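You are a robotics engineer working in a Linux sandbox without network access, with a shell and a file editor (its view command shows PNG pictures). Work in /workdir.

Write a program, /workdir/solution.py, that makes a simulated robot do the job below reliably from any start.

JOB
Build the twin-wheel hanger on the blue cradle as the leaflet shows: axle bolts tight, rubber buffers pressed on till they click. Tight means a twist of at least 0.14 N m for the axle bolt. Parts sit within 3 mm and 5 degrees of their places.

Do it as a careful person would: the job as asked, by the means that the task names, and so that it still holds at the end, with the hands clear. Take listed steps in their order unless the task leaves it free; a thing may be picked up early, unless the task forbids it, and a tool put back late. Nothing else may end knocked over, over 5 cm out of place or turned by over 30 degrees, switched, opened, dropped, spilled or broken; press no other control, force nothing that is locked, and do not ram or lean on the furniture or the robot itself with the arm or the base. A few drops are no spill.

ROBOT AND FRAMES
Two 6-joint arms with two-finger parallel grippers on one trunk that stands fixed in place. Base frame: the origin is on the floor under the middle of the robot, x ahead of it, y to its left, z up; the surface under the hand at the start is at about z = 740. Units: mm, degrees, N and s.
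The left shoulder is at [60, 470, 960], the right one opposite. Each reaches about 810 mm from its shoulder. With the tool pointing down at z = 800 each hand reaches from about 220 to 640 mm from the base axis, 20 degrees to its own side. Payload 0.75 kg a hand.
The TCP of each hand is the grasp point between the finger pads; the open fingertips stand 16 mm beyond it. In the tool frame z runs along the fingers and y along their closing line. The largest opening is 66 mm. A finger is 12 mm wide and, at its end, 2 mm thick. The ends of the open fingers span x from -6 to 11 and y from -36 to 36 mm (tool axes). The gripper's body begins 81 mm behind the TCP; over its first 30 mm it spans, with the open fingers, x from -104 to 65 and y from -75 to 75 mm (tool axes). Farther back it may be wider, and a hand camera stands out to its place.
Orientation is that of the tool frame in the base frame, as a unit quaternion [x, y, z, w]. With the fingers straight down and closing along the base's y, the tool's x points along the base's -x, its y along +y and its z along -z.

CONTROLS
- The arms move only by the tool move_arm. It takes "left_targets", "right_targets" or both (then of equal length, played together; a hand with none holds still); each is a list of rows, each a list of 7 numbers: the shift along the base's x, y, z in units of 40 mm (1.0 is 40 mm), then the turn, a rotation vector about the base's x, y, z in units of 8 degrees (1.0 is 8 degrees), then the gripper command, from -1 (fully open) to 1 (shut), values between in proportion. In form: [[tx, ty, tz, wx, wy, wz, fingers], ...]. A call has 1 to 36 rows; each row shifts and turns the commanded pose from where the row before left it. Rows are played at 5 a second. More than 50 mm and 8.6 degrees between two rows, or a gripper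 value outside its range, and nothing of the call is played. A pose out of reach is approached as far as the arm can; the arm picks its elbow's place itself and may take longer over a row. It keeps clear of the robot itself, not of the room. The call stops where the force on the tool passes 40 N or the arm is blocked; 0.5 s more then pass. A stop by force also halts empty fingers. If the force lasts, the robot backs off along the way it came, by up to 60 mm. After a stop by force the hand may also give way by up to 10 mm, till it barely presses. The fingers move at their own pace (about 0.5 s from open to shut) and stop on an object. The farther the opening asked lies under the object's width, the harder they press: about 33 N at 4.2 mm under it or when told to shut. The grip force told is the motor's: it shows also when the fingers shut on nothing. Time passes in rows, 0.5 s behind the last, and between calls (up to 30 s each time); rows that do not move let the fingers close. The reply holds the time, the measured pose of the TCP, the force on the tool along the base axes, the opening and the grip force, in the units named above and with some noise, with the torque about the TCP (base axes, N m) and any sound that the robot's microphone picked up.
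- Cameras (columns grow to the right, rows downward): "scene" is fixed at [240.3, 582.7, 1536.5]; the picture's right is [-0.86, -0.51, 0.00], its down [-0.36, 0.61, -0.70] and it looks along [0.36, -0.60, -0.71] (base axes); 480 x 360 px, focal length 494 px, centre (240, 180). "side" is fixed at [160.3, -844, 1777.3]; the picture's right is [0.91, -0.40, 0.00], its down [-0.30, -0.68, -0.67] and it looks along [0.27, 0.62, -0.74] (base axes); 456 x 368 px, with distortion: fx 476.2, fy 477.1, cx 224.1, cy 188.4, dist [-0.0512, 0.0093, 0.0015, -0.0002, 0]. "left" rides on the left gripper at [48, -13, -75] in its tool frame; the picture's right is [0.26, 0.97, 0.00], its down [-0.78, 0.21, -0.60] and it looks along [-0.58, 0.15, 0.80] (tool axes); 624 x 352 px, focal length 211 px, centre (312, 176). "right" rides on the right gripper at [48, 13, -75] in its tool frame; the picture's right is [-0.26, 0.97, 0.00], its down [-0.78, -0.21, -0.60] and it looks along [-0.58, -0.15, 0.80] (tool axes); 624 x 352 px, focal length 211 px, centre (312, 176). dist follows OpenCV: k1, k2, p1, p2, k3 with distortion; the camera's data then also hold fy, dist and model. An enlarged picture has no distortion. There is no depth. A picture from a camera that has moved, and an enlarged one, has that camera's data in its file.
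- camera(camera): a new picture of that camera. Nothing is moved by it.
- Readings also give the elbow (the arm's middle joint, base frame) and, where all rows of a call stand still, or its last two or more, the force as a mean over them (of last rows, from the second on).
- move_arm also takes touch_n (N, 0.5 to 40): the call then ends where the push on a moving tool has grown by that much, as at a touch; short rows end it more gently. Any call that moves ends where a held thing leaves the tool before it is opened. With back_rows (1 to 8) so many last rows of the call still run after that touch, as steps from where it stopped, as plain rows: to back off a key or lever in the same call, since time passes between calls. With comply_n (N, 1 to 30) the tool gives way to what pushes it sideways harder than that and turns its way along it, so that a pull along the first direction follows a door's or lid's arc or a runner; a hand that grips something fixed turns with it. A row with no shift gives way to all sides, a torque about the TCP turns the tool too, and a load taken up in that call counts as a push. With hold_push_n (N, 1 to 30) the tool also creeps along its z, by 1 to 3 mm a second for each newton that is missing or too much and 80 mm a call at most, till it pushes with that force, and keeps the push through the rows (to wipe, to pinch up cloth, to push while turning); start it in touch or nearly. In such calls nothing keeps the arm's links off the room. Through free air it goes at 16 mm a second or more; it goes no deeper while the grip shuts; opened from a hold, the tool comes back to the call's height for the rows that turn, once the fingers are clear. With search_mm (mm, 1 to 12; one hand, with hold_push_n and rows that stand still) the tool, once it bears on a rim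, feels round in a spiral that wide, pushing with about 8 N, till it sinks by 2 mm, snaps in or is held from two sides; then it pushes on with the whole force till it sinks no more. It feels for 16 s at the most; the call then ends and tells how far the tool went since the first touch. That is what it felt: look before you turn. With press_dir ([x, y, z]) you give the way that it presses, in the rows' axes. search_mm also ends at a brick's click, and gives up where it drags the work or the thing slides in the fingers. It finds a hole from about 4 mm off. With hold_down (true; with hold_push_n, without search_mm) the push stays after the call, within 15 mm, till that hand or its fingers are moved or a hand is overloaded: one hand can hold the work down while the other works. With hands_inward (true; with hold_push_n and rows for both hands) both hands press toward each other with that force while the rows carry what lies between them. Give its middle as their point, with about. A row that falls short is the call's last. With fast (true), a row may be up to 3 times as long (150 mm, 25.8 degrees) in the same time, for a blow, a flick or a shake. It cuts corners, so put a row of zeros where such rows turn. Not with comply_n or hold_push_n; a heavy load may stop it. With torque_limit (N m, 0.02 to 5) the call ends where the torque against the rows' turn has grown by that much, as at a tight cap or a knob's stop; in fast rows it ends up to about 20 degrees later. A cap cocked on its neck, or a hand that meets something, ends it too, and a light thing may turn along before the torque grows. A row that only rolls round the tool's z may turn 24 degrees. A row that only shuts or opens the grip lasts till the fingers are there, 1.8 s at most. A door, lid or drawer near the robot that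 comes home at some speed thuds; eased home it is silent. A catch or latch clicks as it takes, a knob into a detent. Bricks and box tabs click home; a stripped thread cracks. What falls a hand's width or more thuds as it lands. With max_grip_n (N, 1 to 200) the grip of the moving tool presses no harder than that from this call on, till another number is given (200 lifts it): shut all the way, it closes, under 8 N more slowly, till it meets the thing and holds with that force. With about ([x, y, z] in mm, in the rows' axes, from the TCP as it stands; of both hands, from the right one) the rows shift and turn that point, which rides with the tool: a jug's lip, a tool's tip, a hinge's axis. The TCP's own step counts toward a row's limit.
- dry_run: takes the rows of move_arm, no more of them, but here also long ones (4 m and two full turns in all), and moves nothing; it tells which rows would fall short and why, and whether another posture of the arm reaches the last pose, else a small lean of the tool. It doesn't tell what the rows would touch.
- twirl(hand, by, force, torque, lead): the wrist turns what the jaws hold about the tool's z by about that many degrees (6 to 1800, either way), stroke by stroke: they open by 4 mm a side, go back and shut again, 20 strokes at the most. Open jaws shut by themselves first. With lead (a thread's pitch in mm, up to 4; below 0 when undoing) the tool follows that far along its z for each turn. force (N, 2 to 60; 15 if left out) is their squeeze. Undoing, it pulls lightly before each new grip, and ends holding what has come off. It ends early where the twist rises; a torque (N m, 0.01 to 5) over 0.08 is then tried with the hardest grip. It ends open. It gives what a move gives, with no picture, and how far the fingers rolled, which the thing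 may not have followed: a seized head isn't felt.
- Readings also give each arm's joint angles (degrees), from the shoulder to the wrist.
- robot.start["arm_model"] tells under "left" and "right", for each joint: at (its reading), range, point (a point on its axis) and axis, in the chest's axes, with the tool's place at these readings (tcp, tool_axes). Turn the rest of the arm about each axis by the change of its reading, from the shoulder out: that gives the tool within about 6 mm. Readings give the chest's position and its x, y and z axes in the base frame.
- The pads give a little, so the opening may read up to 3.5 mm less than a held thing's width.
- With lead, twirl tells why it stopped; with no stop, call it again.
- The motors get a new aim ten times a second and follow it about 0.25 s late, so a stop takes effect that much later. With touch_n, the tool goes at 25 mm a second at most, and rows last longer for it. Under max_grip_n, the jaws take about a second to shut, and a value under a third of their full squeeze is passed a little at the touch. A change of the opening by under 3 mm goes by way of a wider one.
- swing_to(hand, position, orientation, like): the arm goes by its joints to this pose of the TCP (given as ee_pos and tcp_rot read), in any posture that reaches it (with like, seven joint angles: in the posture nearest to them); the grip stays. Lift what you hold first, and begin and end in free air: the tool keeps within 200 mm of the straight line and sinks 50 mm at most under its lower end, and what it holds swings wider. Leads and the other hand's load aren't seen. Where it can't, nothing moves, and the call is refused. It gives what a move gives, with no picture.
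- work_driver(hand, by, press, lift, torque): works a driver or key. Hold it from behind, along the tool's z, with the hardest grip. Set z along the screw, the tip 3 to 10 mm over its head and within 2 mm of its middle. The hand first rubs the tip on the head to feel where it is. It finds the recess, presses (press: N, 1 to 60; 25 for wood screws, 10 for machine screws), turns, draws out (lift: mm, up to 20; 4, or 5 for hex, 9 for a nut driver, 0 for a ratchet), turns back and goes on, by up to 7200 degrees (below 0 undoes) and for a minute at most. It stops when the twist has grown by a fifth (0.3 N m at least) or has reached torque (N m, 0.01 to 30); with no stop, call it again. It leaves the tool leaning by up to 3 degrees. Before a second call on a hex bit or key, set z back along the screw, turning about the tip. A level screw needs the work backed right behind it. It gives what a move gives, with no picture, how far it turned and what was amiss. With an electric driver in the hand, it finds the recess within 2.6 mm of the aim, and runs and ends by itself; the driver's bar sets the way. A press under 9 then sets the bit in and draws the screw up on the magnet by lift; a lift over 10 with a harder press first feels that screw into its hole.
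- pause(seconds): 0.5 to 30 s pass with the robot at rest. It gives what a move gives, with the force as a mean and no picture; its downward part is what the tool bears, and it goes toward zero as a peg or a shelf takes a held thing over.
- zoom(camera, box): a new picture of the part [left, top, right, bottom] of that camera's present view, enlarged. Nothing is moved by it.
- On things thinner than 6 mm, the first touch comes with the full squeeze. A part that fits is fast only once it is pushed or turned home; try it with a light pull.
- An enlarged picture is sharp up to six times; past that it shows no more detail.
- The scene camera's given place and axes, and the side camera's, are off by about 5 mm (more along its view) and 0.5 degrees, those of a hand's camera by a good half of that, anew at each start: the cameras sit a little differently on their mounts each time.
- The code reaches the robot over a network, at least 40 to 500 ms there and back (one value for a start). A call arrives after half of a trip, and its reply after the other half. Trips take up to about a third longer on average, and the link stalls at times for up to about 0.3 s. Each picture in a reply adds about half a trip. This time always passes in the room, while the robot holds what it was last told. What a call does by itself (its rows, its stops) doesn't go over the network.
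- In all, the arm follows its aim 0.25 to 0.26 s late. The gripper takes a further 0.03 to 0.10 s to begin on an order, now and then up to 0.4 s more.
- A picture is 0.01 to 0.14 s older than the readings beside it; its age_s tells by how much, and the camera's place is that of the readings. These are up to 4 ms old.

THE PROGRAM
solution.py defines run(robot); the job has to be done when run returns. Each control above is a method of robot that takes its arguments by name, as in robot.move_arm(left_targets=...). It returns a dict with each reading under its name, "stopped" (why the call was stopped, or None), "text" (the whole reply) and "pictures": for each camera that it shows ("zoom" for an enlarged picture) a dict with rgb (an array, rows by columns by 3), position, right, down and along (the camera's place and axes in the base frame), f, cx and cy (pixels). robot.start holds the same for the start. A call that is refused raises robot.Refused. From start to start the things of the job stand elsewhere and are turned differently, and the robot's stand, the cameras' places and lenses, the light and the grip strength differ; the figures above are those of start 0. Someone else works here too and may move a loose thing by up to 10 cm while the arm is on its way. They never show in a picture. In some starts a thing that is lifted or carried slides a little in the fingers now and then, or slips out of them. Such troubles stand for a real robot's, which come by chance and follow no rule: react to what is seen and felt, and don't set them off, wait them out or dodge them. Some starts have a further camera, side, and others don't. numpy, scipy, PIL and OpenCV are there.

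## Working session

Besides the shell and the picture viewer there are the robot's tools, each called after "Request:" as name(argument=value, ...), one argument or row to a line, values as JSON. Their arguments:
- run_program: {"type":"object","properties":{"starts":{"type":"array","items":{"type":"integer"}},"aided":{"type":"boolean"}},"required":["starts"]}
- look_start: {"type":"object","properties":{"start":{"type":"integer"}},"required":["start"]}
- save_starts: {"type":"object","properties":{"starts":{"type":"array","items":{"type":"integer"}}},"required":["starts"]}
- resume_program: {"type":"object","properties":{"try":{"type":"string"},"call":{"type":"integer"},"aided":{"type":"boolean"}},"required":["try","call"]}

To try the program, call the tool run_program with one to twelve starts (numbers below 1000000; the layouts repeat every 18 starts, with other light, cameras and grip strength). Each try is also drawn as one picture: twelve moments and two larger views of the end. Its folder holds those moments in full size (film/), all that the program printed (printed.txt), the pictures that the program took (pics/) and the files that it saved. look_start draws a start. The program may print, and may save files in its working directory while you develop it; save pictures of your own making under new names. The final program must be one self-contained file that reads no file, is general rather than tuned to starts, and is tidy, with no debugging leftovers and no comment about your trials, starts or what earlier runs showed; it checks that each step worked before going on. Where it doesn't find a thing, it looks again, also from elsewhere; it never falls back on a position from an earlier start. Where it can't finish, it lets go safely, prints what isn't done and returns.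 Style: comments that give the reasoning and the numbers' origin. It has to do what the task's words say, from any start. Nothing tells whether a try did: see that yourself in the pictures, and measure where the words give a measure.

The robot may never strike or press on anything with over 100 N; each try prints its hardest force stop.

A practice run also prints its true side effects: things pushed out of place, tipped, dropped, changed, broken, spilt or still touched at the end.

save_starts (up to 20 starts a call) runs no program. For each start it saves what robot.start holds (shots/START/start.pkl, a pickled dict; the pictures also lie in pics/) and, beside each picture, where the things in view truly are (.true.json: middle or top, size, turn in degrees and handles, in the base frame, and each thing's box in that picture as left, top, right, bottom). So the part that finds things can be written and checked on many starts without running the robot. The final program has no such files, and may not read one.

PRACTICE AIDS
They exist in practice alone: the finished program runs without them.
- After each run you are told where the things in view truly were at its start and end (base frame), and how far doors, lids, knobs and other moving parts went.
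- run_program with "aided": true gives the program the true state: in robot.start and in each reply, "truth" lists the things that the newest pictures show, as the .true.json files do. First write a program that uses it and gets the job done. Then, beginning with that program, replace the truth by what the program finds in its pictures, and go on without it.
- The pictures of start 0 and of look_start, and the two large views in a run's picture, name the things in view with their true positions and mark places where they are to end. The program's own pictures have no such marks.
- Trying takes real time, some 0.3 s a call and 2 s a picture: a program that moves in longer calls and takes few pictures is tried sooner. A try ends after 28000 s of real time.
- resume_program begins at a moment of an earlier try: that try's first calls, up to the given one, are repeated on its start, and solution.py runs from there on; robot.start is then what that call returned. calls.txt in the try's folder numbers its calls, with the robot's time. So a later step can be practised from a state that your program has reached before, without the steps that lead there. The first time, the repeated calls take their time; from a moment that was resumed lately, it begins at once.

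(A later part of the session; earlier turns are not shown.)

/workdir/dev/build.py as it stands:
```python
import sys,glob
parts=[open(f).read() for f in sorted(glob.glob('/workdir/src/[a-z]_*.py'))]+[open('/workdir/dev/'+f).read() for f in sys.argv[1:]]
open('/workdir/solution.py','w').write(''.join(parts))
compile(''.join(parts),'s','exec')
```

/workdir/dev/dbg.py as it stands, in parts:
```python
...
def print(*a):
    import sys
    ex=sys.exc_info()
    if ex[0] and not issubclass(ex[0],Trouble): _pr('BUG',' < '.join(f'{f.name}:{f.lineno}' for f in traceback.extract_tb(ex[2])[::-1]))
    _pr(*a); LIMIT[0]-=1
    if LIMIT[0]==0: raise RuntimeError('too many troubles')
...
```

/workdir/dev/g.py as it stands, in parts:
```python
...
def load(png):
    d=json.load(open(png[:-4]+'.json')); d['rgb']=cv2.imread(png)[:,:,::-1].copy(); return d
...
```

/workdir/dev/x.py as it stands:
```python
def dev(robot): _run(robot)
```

```bash
cd /workdir; cat src/g_plan.py; cat /tmp/t56.out; ls /tmp/p_new.pkl
```

```text
# ----------------------------------------------------------------------------------------------
# Choosing an arm and a grip. With the tool upright an arm doesn't reach the axles, so the tool leans.
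# ----------------------------------------------------------------------------------------------

FORK_GRIP, FORK_WIDTH = np.array([-6.0, AXLE_Y, FORK_TOP - 2]), 26.0
TIP = np.array([np.mean(TIP_X), 0, TIP_Z])
ROOM = 7.0          # each finger's room at the side of a thing that it goes down to
SHANKS = dict(bolt=(22, 8), bush=(10, 14))      # where else these can be held, and their width there
# Where a lying part can be pinched by its two ends: the height, the width, and how far over its axis the
# fingertips end (for a bolt's head, just clear of the shank).
PINCHES = dict(bolt=(36, 11.5, 4.5), buffer=(9.5, 19, -4))
UNSURE = dict(pinch=2, flat=4)      # the cost of grips that have little hold
HOVER = 35.0        # the height over a grip or a seat from which the hand looks
BODY = np.array([[-104, -75, -111], [65, 75, -81]])     # the box round the gripper's body, in the tool's frame
TRUNK = (190, 835)  # the front (x) and the top (z) of the robot's own body, as dry_run tells them


@lru_cache
def hand_points(opening):
    """Points on the fingers, and on the gripper's body and the wrist, in the tool's frame."""
    (z0, *tip), (z1, *root) = FINGER_WEDGE
    fingers = []
    for z in (16, 13, 10, 6, 2, -3, -9, -16, -24, -34, -46, -58):
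        x0, x1, y0, y1 = np.add(tip, np.subtract(root, tip) * (z - z0) / (z1 - z0))
        fingers += [(x, s * (y + opening / 2), z) for x in np.linspace(x0, x1, 4) for y in (y0, y1) for s in (1, -1)]
    body = [*product(*map(np.linspace, *BODY, (8, 7, 2))), *product((-70, 70), (-45, 45), [-HAND])]
    return np.array(fingers), np.array(body)


def pad_point(lean, below):
    """The middle of the finger's level chord at the height below over its lowest corner, in the tool's frame."""
    lean = wrap(lean, 180)
    down = np.array([np.sin(lean * RAD), np.cos(lean * RAD)])
    (z0, a0, b0, *_), (z1, a1, b1, *_) = FINGER_WEDGE
    corners = np.array([(a1, z1), (a0, z0), (b0, z0), (b1, z1)])
    depth = corners @ down - (corners @ down).max() + below
    ends = [p + (q - p) * d / (d - e) for p, q, d, e in zip(corners, corners[1:], depth, depth[1:]) if (d > 0) != (e > 0)]
    x, z = np.mean(ends, axis=0)
    return np.array([x, 0, z])


def grips(thing, T):
    """Ways to grip a thing that has this pose: a key, which is the same for grips that hold it alike, the
    width between the fingers, and tool poses, each with a cost for being askew."""
    tilt = angle(T[:3, 2], UP)
    lying = 45 < tilt < 135

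    def placed(point, pad, turns, skews=(0,)):
        """A lying part swings round between the closing fingers, so they may come down on it askew."""
        turns = [(skew, rz(skew) @ T[:3, :3] @ R) for R in turns for skew in skews]
        return [((skew / 14) ** 2 + (R[2, 1] / 0.22) ** 2, pose(app(T, point) - R @ pad, R)) for skew, R in turns if R[2, 2] < -0.5]

    for lean in (lean for lean in range(-175, 180, 5) if abs(abs(lean) - tilt) < 60):       # against the thing's axis
        if not isinstance(thing, Part):
            for side, spin in product((1, -1), (0, 180)):
                yield (lean, (side, spin)), FORK_WIDTH, placed(FORK_GRIP * [1, side, 1], pad_point(lean, 7), [tool_axes(spin, lean)])
        elif not lying:
            turns = [tool_axes(azimuth, lean) for azimuth in range(0, 360, 6)]
            yield (lean, 'top'), thing.width, placed(thing.grip * UP, pad_point(lean, thing.below), turns)
            if thing.name == 'washer':      # off its peg, the fingertips can't reach under it
                yield (lean, 'flat'), thing.width, placed(thing.grip * UP, pad_point(lean, 1.8), turns)
            if thing.name in SHANKS and tilt > 135:
                yield (lean, 'shank'), SHANKS[thing.name][1], placed(SHANKS[thing.name][0] * UP, TIP - [0, 0, 3], turns)
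        else:
            turns = [tool_axes(heading(T[2, :2]) + side + roll, lean) for side in (0, 180) for roll in (0, 12, -12)]
            yield (lean, 'top'), thing.width, placed(thing.grip * UP, TIP - [0, 0, 6], turns, (0, 15, -15))
            if thing.name in SHANKS:
                yield (lean, 'shank'), SHANKS[thing.name][1], placed(SHANKS[thing.name][0] * UP, TIP - [0, 0, 3], turns, (0, 20, -20))
    if thing.name in PINCHES and lying:
        height, width, over = PINCHES[thing.name]
        for side in (90, -90):
            turns = [T[:3, :3].T @ tool_axes(heading(T[:3, 2]) + side, lean) for lean in range(-55, 60, 5)]
            yield (side, 'pinch'), width, placed(height * UP, TIP + over * UP, turns, (0, 12, -12, 24, -24))


def tail_grip(lean):
    """The tool's pose on the frame for lifting it. The frame weighs 4.7 N and twists out of a weak grip anywhere
    but next to its centre of weight: at the root of the tail, with the fingers' steeper edges bearing on the
    crossbar and ending 2 mm under it."""
    R = tool_axes(180, -lean)
    return pose([-22, 0, -2] - R @ [TIP_X[1], 0, TIP_Z], R)


def head_grip(bolt, lean, azimuth):
    """The tool pose for turning a bolt that stands. The fingertips end 3 mm over the head's underside: clear
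    of the washer, and so deep that each pad covers both corners of a flat."""
    R = tool_axes(azimuth, lean)
    return pose(app(bolt.T, (bolt.grip + 1) * UP) - R @ pad_point(lean, 3.5), R)


def allowed(q):
    return (q > LOWEST).all() and (q < HIGHEST).all()


def trunk_gap(arm, X):
    return ((X - arm.shift)[:, [0, 2]] - TRUNK).max(1).min()


def strain(arm, T):
    """How awkward a tool pose is; infinite if it, or the one over it, is out of reach."""
    q = arm.joints(T)
    if not (allowed(q) and allowed(arm.joints(raised(T, 70)))):
        return np.inf
    if trunk_gap(arm, app(T, np.vstack(hand_points(FULLY_OPEN)))) < 22:
        return np.inf
    sight = angle(T[:3, :3] @ ([0, 0, 12] - arm.mount[:3, 3]), -UP)        # a flat view tells little about distance
    return ((max(66 - q[2], 0) / 13) ** 2 + (max(q[1] - 63, 0) / 4) ** 2 + (max(28 - q[4], 0) / 10) ** 2
            + (q[3] / 70) ** 2 + 0.5 * (q[5] / 160) ** 8 + (angle(T[:3, 2], -UP) / 35) ** 2 + (sight / 50) ** 4)


class Room:
    """What the hand has to keep clear of: the bench, the known things and the leaflet.

    The leaflet stands behind the cradle and behind every part, and leans back by 30 degrees or more."""

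    def __init__(self, bodies, leaflet, failed=()):
        self.bodies, self.leaflet, self.failed = bodies, leaflet, failed
        self.sweep = np.zeros((1, 3))       # the shifts through which the hand comes to its pose
        self.favourite = None               # the pose that the hand hovers over already

    def gap(self, X, without=None):
        near = [b.gap(X) for b in self.bodies if b is not without and b.T is not None and not b.held]
        height = X[:, 2] - BENCH
        return min(height.min(), ((self.leaflet - X[:, 0]) * np.cos(30 * RAD) + height * np.sin(30 * RAD)).min(), *near)

    def crowding(self, T, opening, thing):
        """A cost for a hand that comes close to other things, infinite if it meets them. A finger may seem
        only to graze a thin plate that blocks its way down. Where a grip has failed, something unknown may be in the way."""
        points = [np.vstack(app(T, X) + self.sweep[:, None]) for X in hand_points(opening)]
        fingers, body = (self.gap(X, thing) for X in points)
        if fingers < -2.1 or body < 5:
            return np.inf
        blocked = fingers < 3 and self.gap(np.vstack([points[0] + height * UP for height in (4, 7, 10)]), thing) < -0.5
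        unknown = sum(2 * np.exp(-(norm(pose_error(T, other, TIP)) / 25) ** 2) for other in self.failed)
        return (max(2.5 - fingers, 0) / 2) ** 2 + (max(20 - body, 0) / 10) ** 2 + 12 * blocked + unknown

    def easiest(self, arm, poses, width, thing, picking=False):
        """The best of some tool poses: its cost, the pose and the opening to go down with. Where one finger
        lacks room to pick a thing up, the other can still have more. They should not close round a stud as well."""
        best, fits = (np.inf, None, None), [(ROOM, 0, 0), (3, 0, 1.5)] + [(5, 0, 0.5), (6, 3, 0.9), (6, -3, 0.9)] * (picking and width < 30)
        if self.favourite is not None:
            poses = [(askew + 0.6 * (abs(pose_error(T, self.favourite)) > 10).any(), T) for askew, T in poses]
        for cost, T in sorted(((strain(arm, T) + askew, T) for askew, T in poses), key=lambda pair: pair[0]):
            if picking and cost < best[0] and self.gap(app(raised(T, 3), hand_points(width)[0]), thing) < -0.5:
                cost += 12
            for room, aside, dearer in fits:
                if cost + dearer < best[0]:
                    there, opening = T @ pose([0, aside, 0]), min(width + 2 * room, FULLY_OPEN)
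                    best = min(best, (cost + dearer + self.crowding(there, opening, thing), there, opening), key=lambda option: option[0])
        return best

    def reaches(self, arms, thing, T, keys=None):
        """For each arm and kind of grip that can hold the thing in this pose, the easiest way to."""
        found = {(arm, key): (*self.easiest(arm, poses, width, thing, T is thing.T), width)
                 for key, width, poses in grips(thing, T) for arm in arms if keys is None or (arm, key) in keys}
        return {key: way for key, way in found.items() if way[0] < np.inf}


def best_carry(here, there):
    """The cheapest grip that serves at both ends: its cost, arm and key."""
    return min(((here[k][0] + there[k][0] + UNSURE.get(k[1][1], 0), *k) for k in here if k in there),
               key=lambda carry: carry[0], default=(np.inf, None, None))
ls: cannot access '/tmp/p_new.pkl': No such file or directory
```

```bash
cd /workdir; for i in $(seq 1 50); do [ -f /tmp/p_new.pkl ] && break; sleep 10; done; cat /tmp/t56.out; python3 -c "
import pickle
a=pickle.load(open('/tmp/p_old.pkl','rb'));b=pickle.load(open('/tmp/p_new.pkl','rb'))
print(len(a),len(b))
for k in a:
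    if a[k]!=b.get(k): print(k,a[k],b.get(k))
"
```

```text
58 29
('040*306', 'slide in the left wheel') (np.float64(3.2), 'left', (-35, 'top'), False) None
('040*306', 'slide in the right wheel') (np.float64(3.7), 'right', (-35, 'top'), False) None
('040*306', 'put in the left bush') (np.float64(8.5), 'right', (-20, 'top'), True) None
('040*306', 'put in the right bush') (np.float64(3.1), 'right', (-35, 'top'), False) None
('040*306', 'lay on the left washer') (np.float64(12.8), 'right', (-45, 'top'), False) None
('040*306', 'lay on the right washer') (np.float64(3.0), 'right', (-35, 'top'), False) None
('040*306', 'put in the left bolt') (np.float64(8.6), 'right', (-55, 'top'), False) None
('040*306', 'put in the right bolt') (np.float64(5.7), 'right', (-55, 'top'), False) None
('040*306', 'press on the left buffer') (np.float64(7.7), 'right', (-10, 'top'), True) None
('040*306', 'press on the right buffer') (np.float64(1.8), 'right', (-25, 'top'), False) None
('040*311', 'slide in the left wheel') (np.float64(0.9), 'left', (-20, 'top'), False) None
('040*311', 'slide in the right wheel') (np.float64(3.2), 'right', (-35, 'top'), False) None
('040*311', 'put in the left bush') (np.float64(5.8), 'right', (-15, 'top'), True) None
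('040*311', 'put in the right bush') (np.float64(2.9), 'right', (-35, 'top'), False) None
('040*311', 'lay on the left washer') (np.float64(12.5), 'right', (-15, 'top'), True) None
('040*311', 'lay on the right washer') (np.float64(2.9), 'right', (-35, 'top'), False) None
('040*311', 'put in the left bolt') (np.float64(17.5), 'right', (-90, 'pinch'), True) None
('040*311', 'put in the right bolt') (np.float64(5.9), 'right', (-55, 'top'), False) None
('040*311', 'press on the left buffer') (np.float64(5.5), 'right', (-15, 'top'), True) None
('040*311', 'press on the right buffer') (np.float64(1.4), 'right', (-25, 'top'), False) None
('040*317', 'slide in the right wheel') (np.float64(0.9), 'right', (-20, 'top'), False) None
('040*317', 'put in the left bush') (np.float64(3.1), 'right', (-35, 'top'), False) None
('040*317', 'put in the right bush') (np.float64(1.0), 'right', (-20, 'top'), False) None
('040*317', 'lay on the left washer') (np.float64(3.0), 'right', (-35, 'top'), False) None
('040*317', 'lay on the right washer') (np.float64(0.9), 'right', (-20, 'top'), False) None
('040*317', 'put in the left bolt') (np.float64(9.9), 'right', (80, 'shank'), True) None
('040*317', 'put in the right bolt') (np.float64(5.7), 'right', (-50, 'top'), False) None
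('040*317', 'press on the left buffer') (np.float64(6.4), 'right', (-20, 'top'), True) None
('040*317', 'press on the right buffer') (np.float64(0.4), 'right', (-10, 'top'), False) None
```

```bash
cd /workdir; python3 dev/build.py dbg.py x.py; python3 -c "compile(open('solution.py').read(),'s','exec')"; rm -rf /tmp/src_bak_1520; cp -r src /tmp/src_bak_1520; df -h /workdir | tail -1
```

```text
/dev/vda        252G  9.7G   72G  12% /
```

Request:
run_program(
  starts=[324,326,329,330,331,332,334,335,336,337,338,341],
)

```text
start 324: the program ran to its end; ended at 1367 s after 824 calls; force stops 0; side effects: none; picture: runs/041_start324/film.png
truly, at the start (base frame, mm): hanger frame middle [592.0, 225.0, 767.0], turned -76.0 degrees; nylon wheel middle [421.0, 29.0, 749.0], turned 155.0 degrees; brass bush middle [598.0, -167.0, 773.0], turned -84.0 degrees; axle washer middle [548.0, -172.0, 770.0], turned -84.0 degrees; nylon wheel middle [410.0, -346.0, 749.0], turned 171.0 degrees; brass bush middle [603.0, -219.0, 773.0], turned -84.0 degrees; axle washer middle [553.0, -224.0, 770.0], turned -84.0 degrees; axle bolt middle [581.0, -300.0, 747.0], turned -135.0 degrees; rubber buffer middle [498.0, -177.0, 769.0], turned -84.0 degrees; axle bolt middle [407.0, -231.0, 747.0], turned -14.0 degrees; rubber buffer middle [503.0, -229.0, 769.0], turned -84.0 degrees; coil spring middle [395.0, -430.0, 751.0], turned -95.0 degrees; nylon guide middle [485.0, -395.0, 753.0], turned -84.0 degrees; axle board middle [575.0, -195.0, 756.0], turned -84.0 degrees; nylon guide middle [475.0, -455.0, 753.0], turned -98.0 degrees
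truly, at the end (base frame, mm): hanger frame middle [537.0, 0.0, 770.0], turned -90.0 degrees; nylon wheel middle [585.0, 50.0, 769.0], turned 112.0 degrees; brass bush middle [585.0, 50.0, 773.0], turned 57.0 degrees; axle washer middle [585.0, 50.0, 788.0], turned -137.0 degrees; nylon wheel middle [585.0, -50.0, 769.0], turned 21.0 degrees; brass bush middle [585.0, -50.0, 773.0], turned -136.0 degrees; axle washer middle [585.0, -50.0, 788.0], turned -147.0 degrees; axle bolt middle [585.0, -50.0, 778.0], turned 71.0 degrees; rubber buffer middle [585.0, 106.0, 770.0], turned 153.0 degrees; axle bolt middle [585.0, 50.0, 778.0], turned 95.0 degrees; rubber buffer middle [585.0, -106.0, 770.0], turned 153.0 degrees; coil spring middle [395.0, -430.0, 751.0], turned -95.0 degrees; nylon guide middle [475.0, -455.0, 753.0], turned -98.0 degrees; nylon guide middle [485.0, -395.0, 753.0], turned -84.0 degrees; latch bar middle [395.0, -630.0, 746.0], turned -88.0 degrees; latch plate middle [595.0, -435.0, 749.0], turned -87.0 degrees
824 The hanger is built.
824 calls 824 sim 1366 real 2386

start 326: the program ran to its end; ended at 1682 s after 863 calls; force stops 0; side effects: none; picture: runs/041_start326/film.png
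truly, at the start (base frame, mm): hanger frame middle [407.0, 341.0, 765.0], turned 47.0 degrees; nylon wheel middle [342.0, 60.0, 749.0], turned -60.0 degrees; brass bush middle [511.0, -54.0, 773.0], turned -86.0 degrees; axle washer middle [462.0, -58.0, 770.0], turned -86.0 degrees; nylon wheel middle [344.0, -194.0, 749.0], turned -64.0 degrees; brass bush middle [515.0, -106.0, 773.0], turned -86.0 degrees; axle washer middle [466.0, -110.0, 770.0], turned -86.0 degrees; axle bolt middle [625.0, -208.0, 747.0], turned 1.0 degrees; rubber buffer middle [412.0, -62.0, 769.0], turned -86.0 degrees; axle bolt middle [468.0, -179.0, 747.0], turned 9.0 degrees; rubber buffer middle [416.0, -113.0, 769.0], turned -86.0 degrees; axle board middle [489.0, -82.0, 756.0], turned -86.0 degrees; nylon guide middle [435.0, -295.0, 753.0], turned -84.0 degrees; coil spring middle [345.0, -330.0, 751.0], turned -95.0 degrees; nylon guide middle [425.0, -355.0, 753.0], turned -98.0 degrees; frame rest middle [447.0, 368.0, 746.0], turned -159.0 degrees
truly, at the end (base frame, mm): hanger frame middle [486.0, 100.0, 770.0], turned -90.0 degrees; nylon wheel middle [536.0, 150.0, 769.0], turned -179.0 degrees; brass bush middle [535.0, 150.0, 773.0], turned -30.0 degrees; axle washer middle [535.0, 150.0, 788.0], turned -57.0 degrees; nylon wheel middle [535.0, 50.0, 769.0], turned 164.0 degrees; brass bush middle [535.0, 50.0, 773.0], turned -36.0 degrees; axle washer middle [535.0, 50.0, 788.0], turned 34.0 degrees; axle bolt middle [535.0, 50.0, 778.0], turned 100.0 degrees; rubber buffer middle [535.0, 206.0, 770.0], turned -138.0 degrees; axle bolt middle [535.0, 150.0, 778.0], turned 98.0 degrees; rubber buffer middle [534.0, -6.0, 770.0], turned 4.0 degrees; anti-jump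 disc middle [360.0, 550.0, 749.0], turned -90.0 degrees; latch bar middle [345.0, -530.0, 746.0], turned -88.0 degrees; wax pot middle [460.0, 535.0, 763.0], turned -90.0 degrees; coil spring middle [345.0, -330.0, 751.0], turned -95.0 degrees; nylon guide middle [425.0, -355.0, 753.0], turned -98.0 degrees
176 slide in the right wheel: the wheel is not where it was expected
863 The hanger is built.
863 calls 863 sim 1682 real 2910

start 329: the program ran to its end; ended at 1574 s after 915 calls; force stops 0; side effects: none; picture: runs/041_start329/film.png
truly, at the start (base frame, mm): hanger frame middle [374.0, 264.0, 765.0], turned 52.0 degrees; nylon wheel middle [318.0, 45.0, 749.0], turned -171.0 degrees; brass bush middle [565.0, -157.0, 773.0], turned -83.0 degrees; axle washer middle [515.0, -163.0, 770.0], turned -83.0 degrees; nylon wheel middle [362.0, -92.0, 749.0], turned 1.0 degrees; brass bush middle [571.0, -209.0, 773.0], turned -83.0 degrees; axle washer middle [521.0, -214.0, 770.0], turned -83.0 degrees; axle bolt middle [298.0, -187.0, 747.0], turned 35.0 degrees; rubber buffer middle [466.0, -168.0, 769.0], turned -83.0 degrees; axle bolt middle [596.0, -17.0, 747.0], turned 18.0 degrees; rubber buffer middle [472.0, -220.0, 769.0], turned -83.0 degrees; frame rest middle [421.0, 293.0, 746.0], turned -176.0 degrees; coil spring middle [345.0, -380.0, 751.0], turned -95.0 degrees; nylon guide middle [435.0, -345.0, 753.0], turned -84.0 degrees; nylon guide middle [425.0, -405.0, 753.0], turned -98.0 degrees; axle board middle [543.0, -186.0, 756.0], turned -83.0 degrees
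truly, at the end (base frame, mm): hanger frame middle [486.0, 50.0, 770.0], turned -90.0 degrees; nylon wheel middle [535.0, 100.0, 769.0], turned 14.0 degrees; brass bush middle [535.0, 100.0, 773.0], turned 11.0 degrees; axle washer middle [535.0, 100.0, 788.0], turned -106.0 degrees; nylon wheel middle [534.0, 0.0, 769.0], turned 92.0 degrees; brass bush middle [534.0, 0.0, 773.0], turned -15.0 degrees; axle washer middle [534.0, 0.0, 788.0], turned -5.0 degrees; axle bolt middle [534.0, 0.0, 778.0], turned 85.0 degrees; rubber buffer middle [535.0, 156.0, 770.0], turned -157.0 degrees; axle bolt middle [535.0, 100.0, 778.0], turned -65.0 degrees; rubber buffer middle [534.0, -56.0, 770.0], turned 77.0 degrees; anti-jump disc middle [360.0, 500.0, 749.0], turned -90.0 degrees; coil spring middle [345.0, -380.0, 751.0], turned -95.0 degrees; latch bar middle [345.0, -580.0, 746.0], turned -88.0 degrees; anti-jump disc middle [345.0, 580.0, 749.0], turned -90.0 degrees; wax pot middle [460.0, 485.0, 763.0], turned -90.0 degrees
915 The hanger is built.
915 calls 915 sim 1574 real 2669

start 330: the program ran to its end; ended at 764 s after 538 calls; force stops 0; side effects: none; picture: runs/041_start330/film.png
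truly, at the start (base frame, mm): hanger frame middle [525.0, 257.0, 766.0], turned 94.0 degrees; nylon wheel middle [381.0, -158.0, 749.0], turned 8.0 degrees; brass bush middle [566.0, -193.0, 773.0], turned -91.0 degrees; axle washer middle [516.0, -192.0, 770.0], turned -91.0 degrees; nylon wheel middle [373.0, -260.0, 749.0], turned 69.0 degrees; brass bush middle [565.0, -245.0, 773.0], turned -91.0 degrees; axle washer middle [515.0, -244.0, 770.0], turned -91.0 degrees; axle bolt middle [676.0, -91.0, 747.0], turned -32.0 degrees; rubber buffer middle [466.0, -192.0, 769.0], turned -91.0 degrees; axle bolt middle [660.0, -342.0, 747.0], turned -106.0 degrees; rubber buffer middle [465.0, -244.0, 769.0], turned -91.0 degrees; frame rest middle [496.0, 258.0, 746.0], turned -158.0 degrees; coil spring middle [395.0, -430.0, 751.0], turned -95.0 degrees; axle board middle [541.0, -218.0, 756.0], turned -91.0 degrees; nylon guide middle [485.0, -395.0, 753.0], turned -84.0 degrees; nylon guide middle [475.0, -455.0, 753.0], turned -98.0 degrees
truly, at the end (base frame, mm): hanger frame middle [514.0, 52.0, 774.0], turned -90.0 degrees; nylon wheel middle [381.0, -158.0, 749.0], turned 8.0 degrees; brass bush middle [566.0, -193.0, 773.0], turned -91.0 degrees; axle washer middle [516.0, -192.0, 770.0], turned -91.0 degrees; nylon wheel middle [373.0, -260.0, 749.0], turned 69.0 degrees; brass bush middle [565.0, -245.0, 773.0], turned -91.0 degrees; axle washer middle [515.0, -244.0, 770.0], turned -91.0 degrees; axle bolt middle [676.0, -91.0, 747.0], turned -32.0 degrees; rubber buffer middle [466.0, -192.0, 769.0], turned -91.0 degrees; axle bolt middle [660.0, -342.0, 747.0], turned -106.0 degrees; rubber buffer middle [465.0, -244.0, 769.0], turned -91.0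 degrees; anti-jump disc middle [395.0, 530.0, 749.0], turned -90.0 degrees; coil spring middle [395.0, -430.0, 751.0], turned -95.0 degrees; anti-jump disc middle [410.0, 450.0, 749.0], turned -90.0 degrees; latch bar middle [395.0, -630.0, 746.0], turned -88.0 degrees; nylon guide middle [475.0, -455.0, 753.0], turned -98.0 degrees
111 put the frame on its pins: the frame is not where it was expected
144 put the frame on its pins: the frame is not where it was expected
175 put the frame on its pins: the frame is not where it was expected
204 put the frame on its pins: the frame is not where it was expected
235 put the frame on its pins: the frame is not where it was expected
264 put the frame on its pins: the frame is not where it was expected
295 put the frame on its pins: the frame is not where it was expected
324 put the frame on its pins: the frame is not where it was expected
355 put the frame on its pins: the frame is not where it was expected
383 put the frame on its pins: the frame is not where it was expected
414 put the frame on its pins: the frame is not where it was expected
443 put the frame on its pins: the frame is not where it was expected
474 put the frame on its pins: the frame is not where it was expected
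501 put the frame on its pins: the frame is not where it was expected
532 put the frame on its pins: the frame is not where it was expected
538 Not done: put the frame on its pins; slide in the 
538 calls 538 sim 764 real 1225

start 331: the program ran to its end; ended at 2337 s after 1888 calls; force stops 0; side effects: none; picture: runs/041_start331/film.png
truly, at the start (base frame, mm): hanger frame middle [345.0, 349.0, 766.0], turned -68.0 degrees; nylon wheel middle [273.0, -89.0, 749.0], turned 47.0 degrees; brass bush middle [520.0, -84.0, 773.0], turned -89.0 degrees; axle washer middle [470.0, -84.0, 770.0], turned -89.0 degrees; nylon wheel middle [321.0, -217.0, 749.0], turned -78.0 degrees; brass bush middle [521.0, -136.0, 773.0], turned -89.0 degrees; axle washer middle [471.0, -136.0, 770.0], turned -89.0 degrees; axle bolt middle [298.0, 16.0, 747.0], turned -118.0 degrees; rubber buffer middle [420.0, -85.0, 769.0], turned -89.0 degrees; axle bolt middle [595.0, -246.0, 747.0], turned -11.0 degrees; rubber buffer middle [421.0, -137.0, 769.0], turned -89.0 degrees; nylon guide middle [385.0, -295.0, 753.0], turned -84.0 degrees; axle board middle [496.0, -110.0, 756.0], turned -89.0 degrees; coil spring middle [295.0, -330.0, 751.0], turned -95.0 degrees; nylon guide middle [375.0, -355.0, 753.0], turned -98.0 degrees; latch plate middle [495.0, -335.0, 749.0], turned -87.0 degrees
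truly, at the end (base frame, mm): hanger frame middle [436.0, 100.0, 770.0], turned -89.0 degrees; nylon wheel middle [484.0, 150.0, 769.0], turned -141.0 degrees; brass bush middle [484.0, 150.0, 773.0], turned -100.0 degrees; axle washer middle [474.0, -55.0, 750.0], turned 141.0 degrees; nylon wheel middle [486.0, 51.0, 769.0], turned 147.0 degrees; brass bush middle [486.0, 51.0, 773.0], turned -38.0 degrees; axle washer middle [483.0, 151.0, 788.0], turned -141.0 degrees; axle bolt middle [298.0, 16.0, 747.0], turned -118.0 degrees; rubber buffer middle [419.0, -86.0, 769.0], turned -90.0 degrees; axle bolt middle [595.0, -246.0, 747.0], turned -11.0 degrees; rubber buffer middle [419.0, -138.0, 769.0], turned -90.0 degrees; anti-jump disc middle [310.0, 550.0, 749.0], turned -90.0 degrees; wax pot middle [410.0, 535.0, 763.0], turned -90.0 degrees; latch bar middle [295.0, -530.0, 746.0], turned -88.0 degrees; nylon guide middle [375.0, -355.0, 753.0], turned -98.0 degrees; coil spring middle [295.0, -330.0, 751.0], turned -95.0 degrees
391 lay on the left washer: the washer is not where it was expected
436 lay on the left washer: the washer is not where it was expected
476 lay on the left washer: the washer is out of reach
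481 lay on the left washer: there is no way to grip the washer
774 lay on the right washer: the washer is out of reach
779 lay on the right washer: there is no way to grip the washer
842 lay on the right washer: the washer is not where it was expected
1049 lay on the right washer: no washer is to be found
1085 lay on the right washer: the washer is out of reach
1090 lay on the right washer: there is no way to grip the washer
1123 lay on the right washer: there is no way to grip the washer
1324 lay on the right washer: no washer is to be found
1373 lay on the right washer: the washer is not where it was expected
1405 lay on the right washer: there is no way to grip the washer
1609 lay on the right washer: no washer is to be found
1641 lay on the right washer: there is no way to grip the washer
1676 lay on the right washer: the washer is out of reach
1681 lay on the right washer: there is no way to grip the washer
1883 lay on the right washer: no washer is to be found
1888 Not done: lay on the right washer; put in the left
1888 calls 1888 sim 2337 real 4178

start 332: the program ran to its end; ended at 1294 s after 893 calls; force stops 0; side effects: none; picture: runs/041_start332/film.png
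truly, at the start (base frame, mm): hanger frame middle [519.0, 212.0, 766.0], turned 174.0 degrees; nylon wheel middle [343.0, -165.0, 749.0], turned -58.0 degrees; brass bush middle [540.0, -194.0, 773.0], turned -91.0 degrees; axle washer middle [490.0, -194.0, 770.0], turned -91.0 degrees; nylon wheel middle [318.0, -268.0, 749.0], turned -159.0 degrees; brass bush middle [539.0, -246.0, 773.0], turned -91.0 degrees; axle washer middle [489.0, -246.0, 770.0], turned -91.0 degrees; axle bolt middle [613.0, -331.0, 747.0], turned 166.0 degrees; rubber buffer middle [440.0, -193.0, 769.0], turned -91.0 degrees; axle bolt middle [602.0, 12.0, 747.0], turned -35.0 degrees; rubber buffer middle [439.0, -245.0, 769.0], turned -91.0 degrees; nylon guide middle [435.0, -395.0, 753.0], turned -84.0 degrees; axle board middle [514.0, -220.0, 756.0], turned -91.0 degrees; coil spring middle [345.0, -430.0, 751.0], turned -95.0 degrees; nylon guide middle [425.0, -455.0, 753.0], turned -98.0 degrees; latch plate middle [545.0, -435.0, 749.0], turned -87.0 degrees
truly, at the end (base frame, mm): hanger frame middle [487.0, 0.0, 770.0], turned -90.0 degrees; nylon wheel middle [535.0, 50.0, 769.0], turned -1.0 degrees; brass bush middle [535.0, 50.0, 773.0], turned -87.0 degrees; axle washer middle [535.0, 50.0, 788.0], turned -139.0 degrees; nylon wheel middle [535.0, -50.0, 769.0], turned -28.0 degrees; brass bush middle [535.0, -49.0, 773.0], turned -1.0 degrees; axle washer middle [535.0, -49.0, 788.0], turned 16.0 degrees; axle bolt middle [535.0, -50.0, 778.0], turned 37.0 degrees; rubber buffer middle [535.0, 106.0, 770.0], turned -35.0 degrees; axle bolt middle [535.0, 50.0, 778.0], turned 15.0 degrees; rubber buffer middle [536.0, -106.0, 770.0], turned 131.0 degrees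; coil spring middle [345.0, -430.0, 751.0], turned -95.0 degrees; anti-jump disc middle [345.0, 530.0, 749.0], turned -90.0 degrees; anti-jump disc middle [360.0, 450.0, 749.0], turned -90.0 degrees; nylon guide middle [425.0, -455.0, 753.0], turned -98.0 degrees; nylon guide middle [435.0, -395.0, 753.0], turned -84.0 degrees
893 The hanger is built.
893 calls 893 sim 1294 real 2197

start 334: the program ran to its end; ended at 1637 s after 894 calls; force stops 0; side effects: none; picture: runs/041_start334/film.png
truly, at the start (base frame, mm): hanger frame middle [410.0, 296.0, 766.0], turned -172.0 degrees; nylon wheel middle [395.0, 73.0, 749.0], turned -31.0 degrees; brass bush middle [590.0, -149.0, 773.0], turned -90.0 degrees; axle washer middle [540.0, -149.0, 770.0], turned -90.0 degrees; nylon wheel middle [417.0, -296.0, 749.0], turned 114.0 degrees; brass bush middle [590.0, -201.0, 773.0], turned -90.0 degrees; axle washer middle [540.0, -201.0, 770.0], turned -90.0 degrees; axle bolt middle [723.0, -187.0, 747.0], turned -15.0 degrees; rubber buffer middle [490.0, -149.0, 769.0], turned -90.0 degrees; axle bolt middle [597.0, -82.0, 747.0], turned -83.0 degrees; rubber buffer middle [490.0, -201.0, 769.0], turned -90.0 degrees; coil spring middle [395.0, -380.0, 751.0], turned -95.0 degrees; nylon guide middle [485.0, -345.0, 753.0], turned -84.0 degrees; nylon guide middle [475.0, -405.0, 753.0], turned -98.0 degrees; axle board middle [565.0, -175.0, 756.0], turned -90.0 degrees; latch plate middle [595.0, -385.0, 749.0], turned -87.0 degrees
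truly, at the end (base frame, mm): hanger frame middle [536.0, 50.0, 770.0], turned -90.0 degrees; nylon wheel middle [585.0, 100.0, 769.0], turned 99.0 degrees; brass bush middle [585.0, 100.0, 773.0], turned -17.0 degrees; axle washer middle [585.0, 100.0, 788.0], turned 1.0 degrees; nylon wheel middle [585.0, 0.0, 769.0], turned -25.0 degrees; brass bush middle [585.0, 0.0, 773.0], turned -23.0 degrees; axle washer middle [585.0, 0.0, 788.0], turned -14.0 degrees; axle bolt middle [585.0, 0.0, 778.0], turned 86.0 degrees; rubber buffer middle [585.0, 156.0, 770.0], turned 67.0 degrees; axle bolt middle [585.0, 100.0, 778.0], turned 61.0 degrees; rubber buffer middle [585.0, -56.0, 770.0], turned 32.0 degrees; anti-jump disc middle [410.0, 500.0, 749.0], turned -90.0 degrees; latch bar middle [395.0, -580.0, 746.0], turned -88.0 degrees; coil spring middle [395.0, -380.0, 751.0], turned -95.0 degrees; nylon guide middle [475.0, -405.0, 753.0], turned -98.0 degrees; wax pot middle [510.0, 485.0, 763.0], turned -90.0 degrees
894 The hanger is built.
894 calls 894 sim 1636 real 2717

start 335: the program ran to its end; ended at 1309 s after 902 calls; force stops 0; side effects: none; picture: runs/041_start335/film.png
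truly, at the start (base frame, mm): hanger frame middle [435.0, 234.0, 766.0], turned 162.0 degrees; nylon wheel middle [338.0, -176.0, 749.0], turned 0.0 degrees; brass bush middle [540.0, -249.0, 773.0], turned -90.0 degrees; axle washer middle [490.0, -249.0, 770.0], turned -90.0 degrees; nylon wheel middle [325.0, -367.0, 749.0], turned 118.0 degrees; brass bush middle [540.0, -301.0, 773.0], turned -90.0 degrees; axle washer middle [490.0, -301.0, 770.0], turned -90.0 degrees; axle bolt middle [349.0, -250.0, 747.0], turned -152.0 degrees; rubber buffer middle [440.0, -249.0, 769.0], turned -90.0 degrees; axle bolt middle [419.0, -195.0, 747.0], turned 115.0 degrees; rubber buffer middle [440.0, -301.0, 769.0], turned -90.0 degrees; coil spring middle [345.0, -480.0, 751.0], turned -95.0 degrees; nylon guide middle [435.0, -445.0, 753.0], turned -84.0 degrees; nylon guide middle [425.0, -505.0, 753.0], turned -98.0 degrees; frame rest middle [437.0, 241.0, 746.0], turned 162.0 degrees; latch plate middle [545.0, -485.0, 749.0], turned -87.0 degrees
truly, at the end (base frame, mm): hanger frame middle [486.0, -50.0, 770.0], turned -90.0 degrees; nylon wheel middle [535.0, 0.0, 769.0], turned 106.0 degrees; brass bush middle [535.0, 0.0, 773.0], turned -8.0 degrees; axle washer middle [535.0, 0.0, 788.0], turned -7.0 degrees; nylon wheel middle [534.0, -100.0, 769.0], turned -77.0 degrees; brass bush middle [534.0, -100.0, 773.0], turned 5.0 degrees; axle washer middle [534.0, -100.0, 788.0], turned 29.0 degrees; axle bolt middle [535.0, -100.0, 778.0], turned 51.0 degrees; rubber buffer middle [535.0, 56.0, 770.0], turned 81.0 degrees; axle bolt middle [535.0, 0.0, 778.0], turned 82.0 degrees; rubber buffer middle [535.0, -156.0, 770.0], turned 153.0 degrees; anti-jump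 disc middle [345.0, 480.0, 749.0], turned -90.0 degrees; coil spring middle [345.0, -480.0, 751.0], turned -95.0 degrees; anti-jump disc middle [360.0, 400.0, 749.0], turned -90.0 degrees; nylon guide middle [425.0, -505.0, 753.0], turned -98.0 degrees; nylon guide middle [435.0, -445.0, 753.0], turned -84.0 degrees
395 lay on the left washer: the washer is not in line with its bush
466 put in the left bolt: the grip on the bolt failed
902 The hanger is built.
902 calls 902 sim 1308 real 2245

start 336: the program ran to its end; ended at 1522 s after 1027 calls; force stops 0; side effects: none; picture: runs/041_start336/film.png
truly, at the start (base frame, mm): hanger frame middle [473.0, 327.0, 766.0], turned -62.0 degrees; nylon wheel middle [358.0, 111.0, 749.0], turned 163.0 degrees; brass bush middle [540.0, -99.0, 773.0], turned -90.0 degrees; axle washer middle [490.0, -99.0, 770.0], turned -90.0 degrees; nylon wheel middle [344.0, -77.0, 749.0], turned 7.0 degrees; brass bush middle [540.0, -151.0, 773.0], turned -90.0 degrees; axle washer middle [490.0, -151.0, 770.0], turned -90.0 degrees; axle bolt middle [566.0, -208.0, 747.0], turned 25.0 degrees; rubber buffer middle [440.0, -99.0, 769.0], turned -90.0 degrees; axle bolt middle [593.0, -11.0, 747.0], turned 168.0 degrees; rubber buffer middle [440.0, -151.0, 769.0], turned -90.0 degrees; nylon guide middle [435.0, -295.0, 753.0], turned -84.0 degrees; coil spring middle [345.0, -330.0, 751.0], turned -95.0 degrees; nylon guide middle [425.0, -355.0, 753.0], turned -98.0 degrees; axle board middle [515.0, -125.0, 756.0], turned -90.0 degrees; latch plate middle [545.0, -335.0, 749.0], turned -87.0 degrees
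truly, at the end (base frame, mm): hanger frame middle [486.0, 101.0, 770.0], turned -90.0 degrees; nylon wheel middle [534.0, 150.0, 769.0], turned 57.0 degrees; brass bush middle [534.0, 151.0, 773.0], turned -92.0 degrees; axle washer middle [534.0, 150.0, 788.0], turned -20.0 degrees; nylon wheel middle [535.0, 51.0, 769.0], turned 80.0 degrees; brass bush middle [535.0, 51.0, 773.0], turned -138.0 degrees; axle washer middle [535.0, 51.0, 788.0], turned 178.0 degrees; axle bolt middle [535.0, 51.0, 778.0], turned 75.0 degrees; rubber buffer middle [534.0, 207.0, 770.0], turned -127.0 degrees; axle bolt middle [535.0, 151.0, 778.0], turned 163.0 degrees; rubber buffer middle [535.0, -5.0, 770.0], turned -160.0 degrees; latch bar middle [345.0, -530.0, 746.0], turned -88.0 degrees; anti-jump disc middle [360.0, 550.0, 749.0], turned -90.0 degrees; wax pot middle [460.0, 535.0, 763.0], turned -90.0 degrees; coil spring middle [345.0, -330.0, 751.0], turned -95.0 degrees; nylon guide middle [425.0, -355.0, 753.0], turned -98.0 degrees
73 put the frame on its pins: the frame tips in the fingers
106 put the frame on its pins: the frame tips in the fingers
449 put in the right bush: the bush has moved in the fingers
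536 lay on the left washer: the washer is not in line with its bush
1027 The hanger is built.
1027 calls 1027 sim 1522 real 2481

start 337: the program ran to its end; ended at 1423 s after 994 calls; force stops 0; side effects: none; picture: runs/041_start337/film.png
truly, at the start (base frame, mm): hanger frame middle [467.0, 227.0, 766.0], turned 30.0 degrees; nylon wheel middle [340.0, -93.0, 749.0], turned 50.0 degrees; brass bush middle [515.0, -208.0, 773.0], turned -74.0 degrees; axle washer middle [467.0, -222.0, 770.0], turned -74.0 degrees; nylon wheel middle [318.0, -272.0, 749.0], turned -131.0 degrees; brass bush middle [530.0, -258.0, 773.0], turned -74.0 degrees; axle washer middle [482.0, -272.0, 770.0], turned -74.0 degrees; axle bolt middle [555.0, -147.0, 747.0], turned -153.0 degrees; rubber buffer middle [419.0, -236.0, 769.0], turned -74.0 degrees; axle bolt middle [595.0, 49.0, 747.0], turned 158.0 degrees; rubber buffer middle [434.0, -285.0, 769.0], turned -74.0 degrees; nylon guide middle [435.0, -395.0, 753.0], turned -84.0 degrees; coil spring middle [345.0, -430.0, 751.0], turned -95.0 degrees; nylon guide middle [425.0, -455.0, 753.0], turned -98.0 degrees; axle board middle [498.0, -240.0, 756.0], turned -74.0 degrees; frame rest middle [429.0, 223.0, 746.0], turned -178.0 degrees
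truly, at the end (base frame, mm): hanger frame middle [486.0, 0.0, 770.0], turned -90.0 degrees; nylon wheel middle [535.0, 49.0, 769.0], turned 116.0 degrees; brass bush middle [534.0, 49.0, 773.0], turned 10.0 degrees; axle washer middle [534.0, 49.0, 788.0], turned -164.0 degrees; nylon wheel middle [534.0, -50.0, 769.0], turned 31.0 degrees; brass bush middle [534.0, -50.0, 773.0], turned 18.0 degrees; axle washer middle [534.0, -51.0, 788.0], turned 37.0 degrees; axle bolt middle [534.0, -51.0, 778.0], turned 64.0 degrees; rubber buffer middle [535.0, 105.0, 770.0], turned 69.0 degrees; axle bolt middle [535.0, 49.0, 778.0], turned 134.0 degrees; rubber buffer middle [534.0, -107.0, 770.0], turned 84.0 degrees; coil spring middle [345.0, -430.0, 751.0], turned -95.0 degrees; anti-jump disc middle [345.0, 530.0, 749.0], turned -90.0 degrees; anti-jump disc middle [360.0, 450.0, 749.0], turned -90.0 degrees; nylon guide middle [425.0, -455.0, 753.0], turned -98.0 degrees; nylon guide middle [435.0, -395.0, 753.0], turned -84.0 degrees
76 put the frame on its pins: the frame tips in the fingers
111 put the frame on its pins: the frame tips in the fingers
694 put in the right bolt: the grip on the bolt failed
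994 The hanger is built.
994 calls 994 sim 1423 real 2488

start 338: the program ran to its end; ended at 1371 s after 968 calls; force stops 0; side effects: none; picture: runs/041_start338/film.png
truly, at the start (base frame, mm): hanger frame middle [448.0, 411.0, 766.0], turned 141.0 degrees; nylon wheel middle [330.0, 93.0, 749.0], turned -90.0 degrees; brass bush middle [548.0, -40.0, 773.0], turned -89.0 degrees; axle washer middle [498.0, -40.0, 770.0], turned -89.0 degrees; nylon wheel middle [431.0, -172.0, 749.0], turned 98.0 degrees; brass bush middle [549.0, -92.0, 773.0], turned -89.0 degrees; axle washer middle [499.0, -92.0, 770.0], turned -89.0 degrees; axle bolt middle [649.0, -159.0, 747.0], turned 91.0 degrees; rubber buffer middle [448.0, -41.0, 769.0], turned -89.0 degrees; axle bolt middle [294.0, -150.0, 747.0], turned 127.0 degrees; rubber buffer middle [449.0, -93.0, 769.0], turned -89.0 degrees; frame rest middle [412.0, 392.0, 746.0], turned 179.0 degrees; axle board middle [523.0, -66.0, 756.0], turned -89.0 degrees; coil spring middle [345.0, -280.0, 751.0], turned -95.0 degrees; nylon guide middle [435.0, -245.0, 753.0], turned -84.0 degrees; leaflet middle [768.0, 192.0, 873.0], turned -81.0 degrees
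truly, at the end (base frame, mm): hanger frame middle [486.0, 150.0, 770.0], turned -90.0 degrees; nylon wheel middle [535.0, 199.0, 769.0], turned -164.0 degrees; brass bush middle [535.0, 200.0, 773.0], turned -27.0 degrees; axle washer middle [535.0, 199.0, 788.0], turned -52.0 degrees; nylon wheel middle [535.0, 100.0, 769.0], turned -14.0 degrees; brass bush middle [535.0, 100.0, 773.0], turned -93.0 degrees; axle bolt middle [535.0, 200.0, 778.0], turned 122.0 degrees; rubber buffer middle [535.0, 256.0, 770.0], turned -5.0 degrees; axle bolt middle [535.0, 100.0, 778.0], turned 130.0 degrees; rubber buffer middle [535.0, 44.0, 770.0], turned -60.0 degrees; latch bar middle [345.0, -480.0, 746.0], turned -88.0 degrees; anti-jump disc middle [360.0, 600.0, 749.0], turned -90.0 degrees; frame rest middle [411.0, 391.0, 746.0], turned 179.0 degrees; wax pot middle [460.0, 585.0, 763.0], turned -90.0 degrees; nylon guide middle [425.0, -305.0, 753.0], turned -98.0 degrees; coil spring middle [345.0, -280.0, 751.0], turned -95.0 degrees
78 put the frame on its pins: the frame tips in the fingers
113 put the frame on its pins: the frame tips in the fingers
354 put in the left bush: the bush is not where it was expected
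968 The hanger is built.
968 calls 968 sim 1371 real 2318

start 341: the program ran to its end; ended at 1892 s after 1183 calls; force stops 0; side effects: none; picture: runs/041_start341/film.png
truly, at the start (base frame, mm): hanger frame middle [410.0, 271.0, 772.0], turned 164.0 degrees; nylon wheel middle [315.0, 0.0, 749.0], turned -30.0 degrees; brass bush middle [447.0, -141.0, 773.0], turned -100.0 degrees; axle washer middle [398.0, -132.0, 770.0], turned -100.0 degrees; nylon wheel middle [288.0, -296.0, 749.0], turned -40.0 degrees; brass bush middle [438.0, -192.0, 773.0], turned -100.0 degrees; axle washer middle [389.0, -183.0, 770.0], turned -100.0 degrees; axle bolt middle [658.0, -232.0, 747.0], turned -26.0 degrees; rubber buffer middle [349.0, -123.0, 769.0], turned -100.0 degrees; axle bolt middle [592.0, -230.0, 747.0], turned 69.0 degrees; rubber buffer middle [340.0, -174.0, 769.0], turned -100.0 degrees; axle board middle [418.0, -162.0, 756.0], turned -100.0 degrees; nylon guide middle [385.0, -345.0, 753.0], turned -84.0 degrees; coil spring middle [295.0, -380.0, 751.0], turned -95.0 degrees; nylon guide middle [375.0, -405.0, 753.0], turned -98.0 degrees; latch plate middle [495.0, -385.0, 749.0], turned -87.0 degrees
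truly, at the end (base frame, mm): hanger frame middle [436.0, 51.0, 770.0], turned -90.0 degrees; nylon wheel middle [485.0, 100.0, 769.0], turned 141.0 degrees; brass bush middle [484.0, 101.0, 773.0], turned 16.0 degrees; axle washer middle [485.0, 101.0, 788.0], turned -45.0 degrees; nylon wheel middle [485.0, 0.0, 769.0], turned 170.0 degrees; brass bush middle [485.0, 1.0, 773.0], turned -13.0 degrees; axle washer middle [485.0, 1.0, 788.0], turned 43.0 degrees; axle bolt middle [485.0, 1.0, 778.0], turned 144.0 degrees; rubber buffer middle [485.0, 157.0, 770.0], turned -15.0 degrees; axle bolt middle [485.0, 101.0, 778.0], turned 101.0 degrees; rubber buffer middle [485.0, -55.0, 770.0], turned 130.0 degrees; anti-jump disc middle [310.0, 500.0, 749.0], turned -90.0 degrees; wax pot middle [410.0, 485.0, 763.0], turned -90.0 degrees; nylon guide middle [375.0, -405.0, 753.0], turned -98.0 degrees; coil spring middle [295.0, -380.0, 751.0], turned -95.0 degrees; anti-jump disc middle [295.0, 580.0, 749.0], turned -90.0 degrees
79 put the frame on its pins: the left arm was stopped in row 1 (left hand): the held thing left the tool
130 put the frame on its pins: the left arm was stopped in row 1 (left hand): the held thing left the tool
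436 slide in the left wheel: the left arm was stopped in row 10 (left hand): the held thing left the tool
549 put in the left bush: the bush is not where it was expected
602 put in the left bush: the bush does not go into the wheel
1134 press on the right buffer: the buffer is not where it was expected
1183 The hanger is built.
1183 calls 1183 sim 1892 real 3042
```

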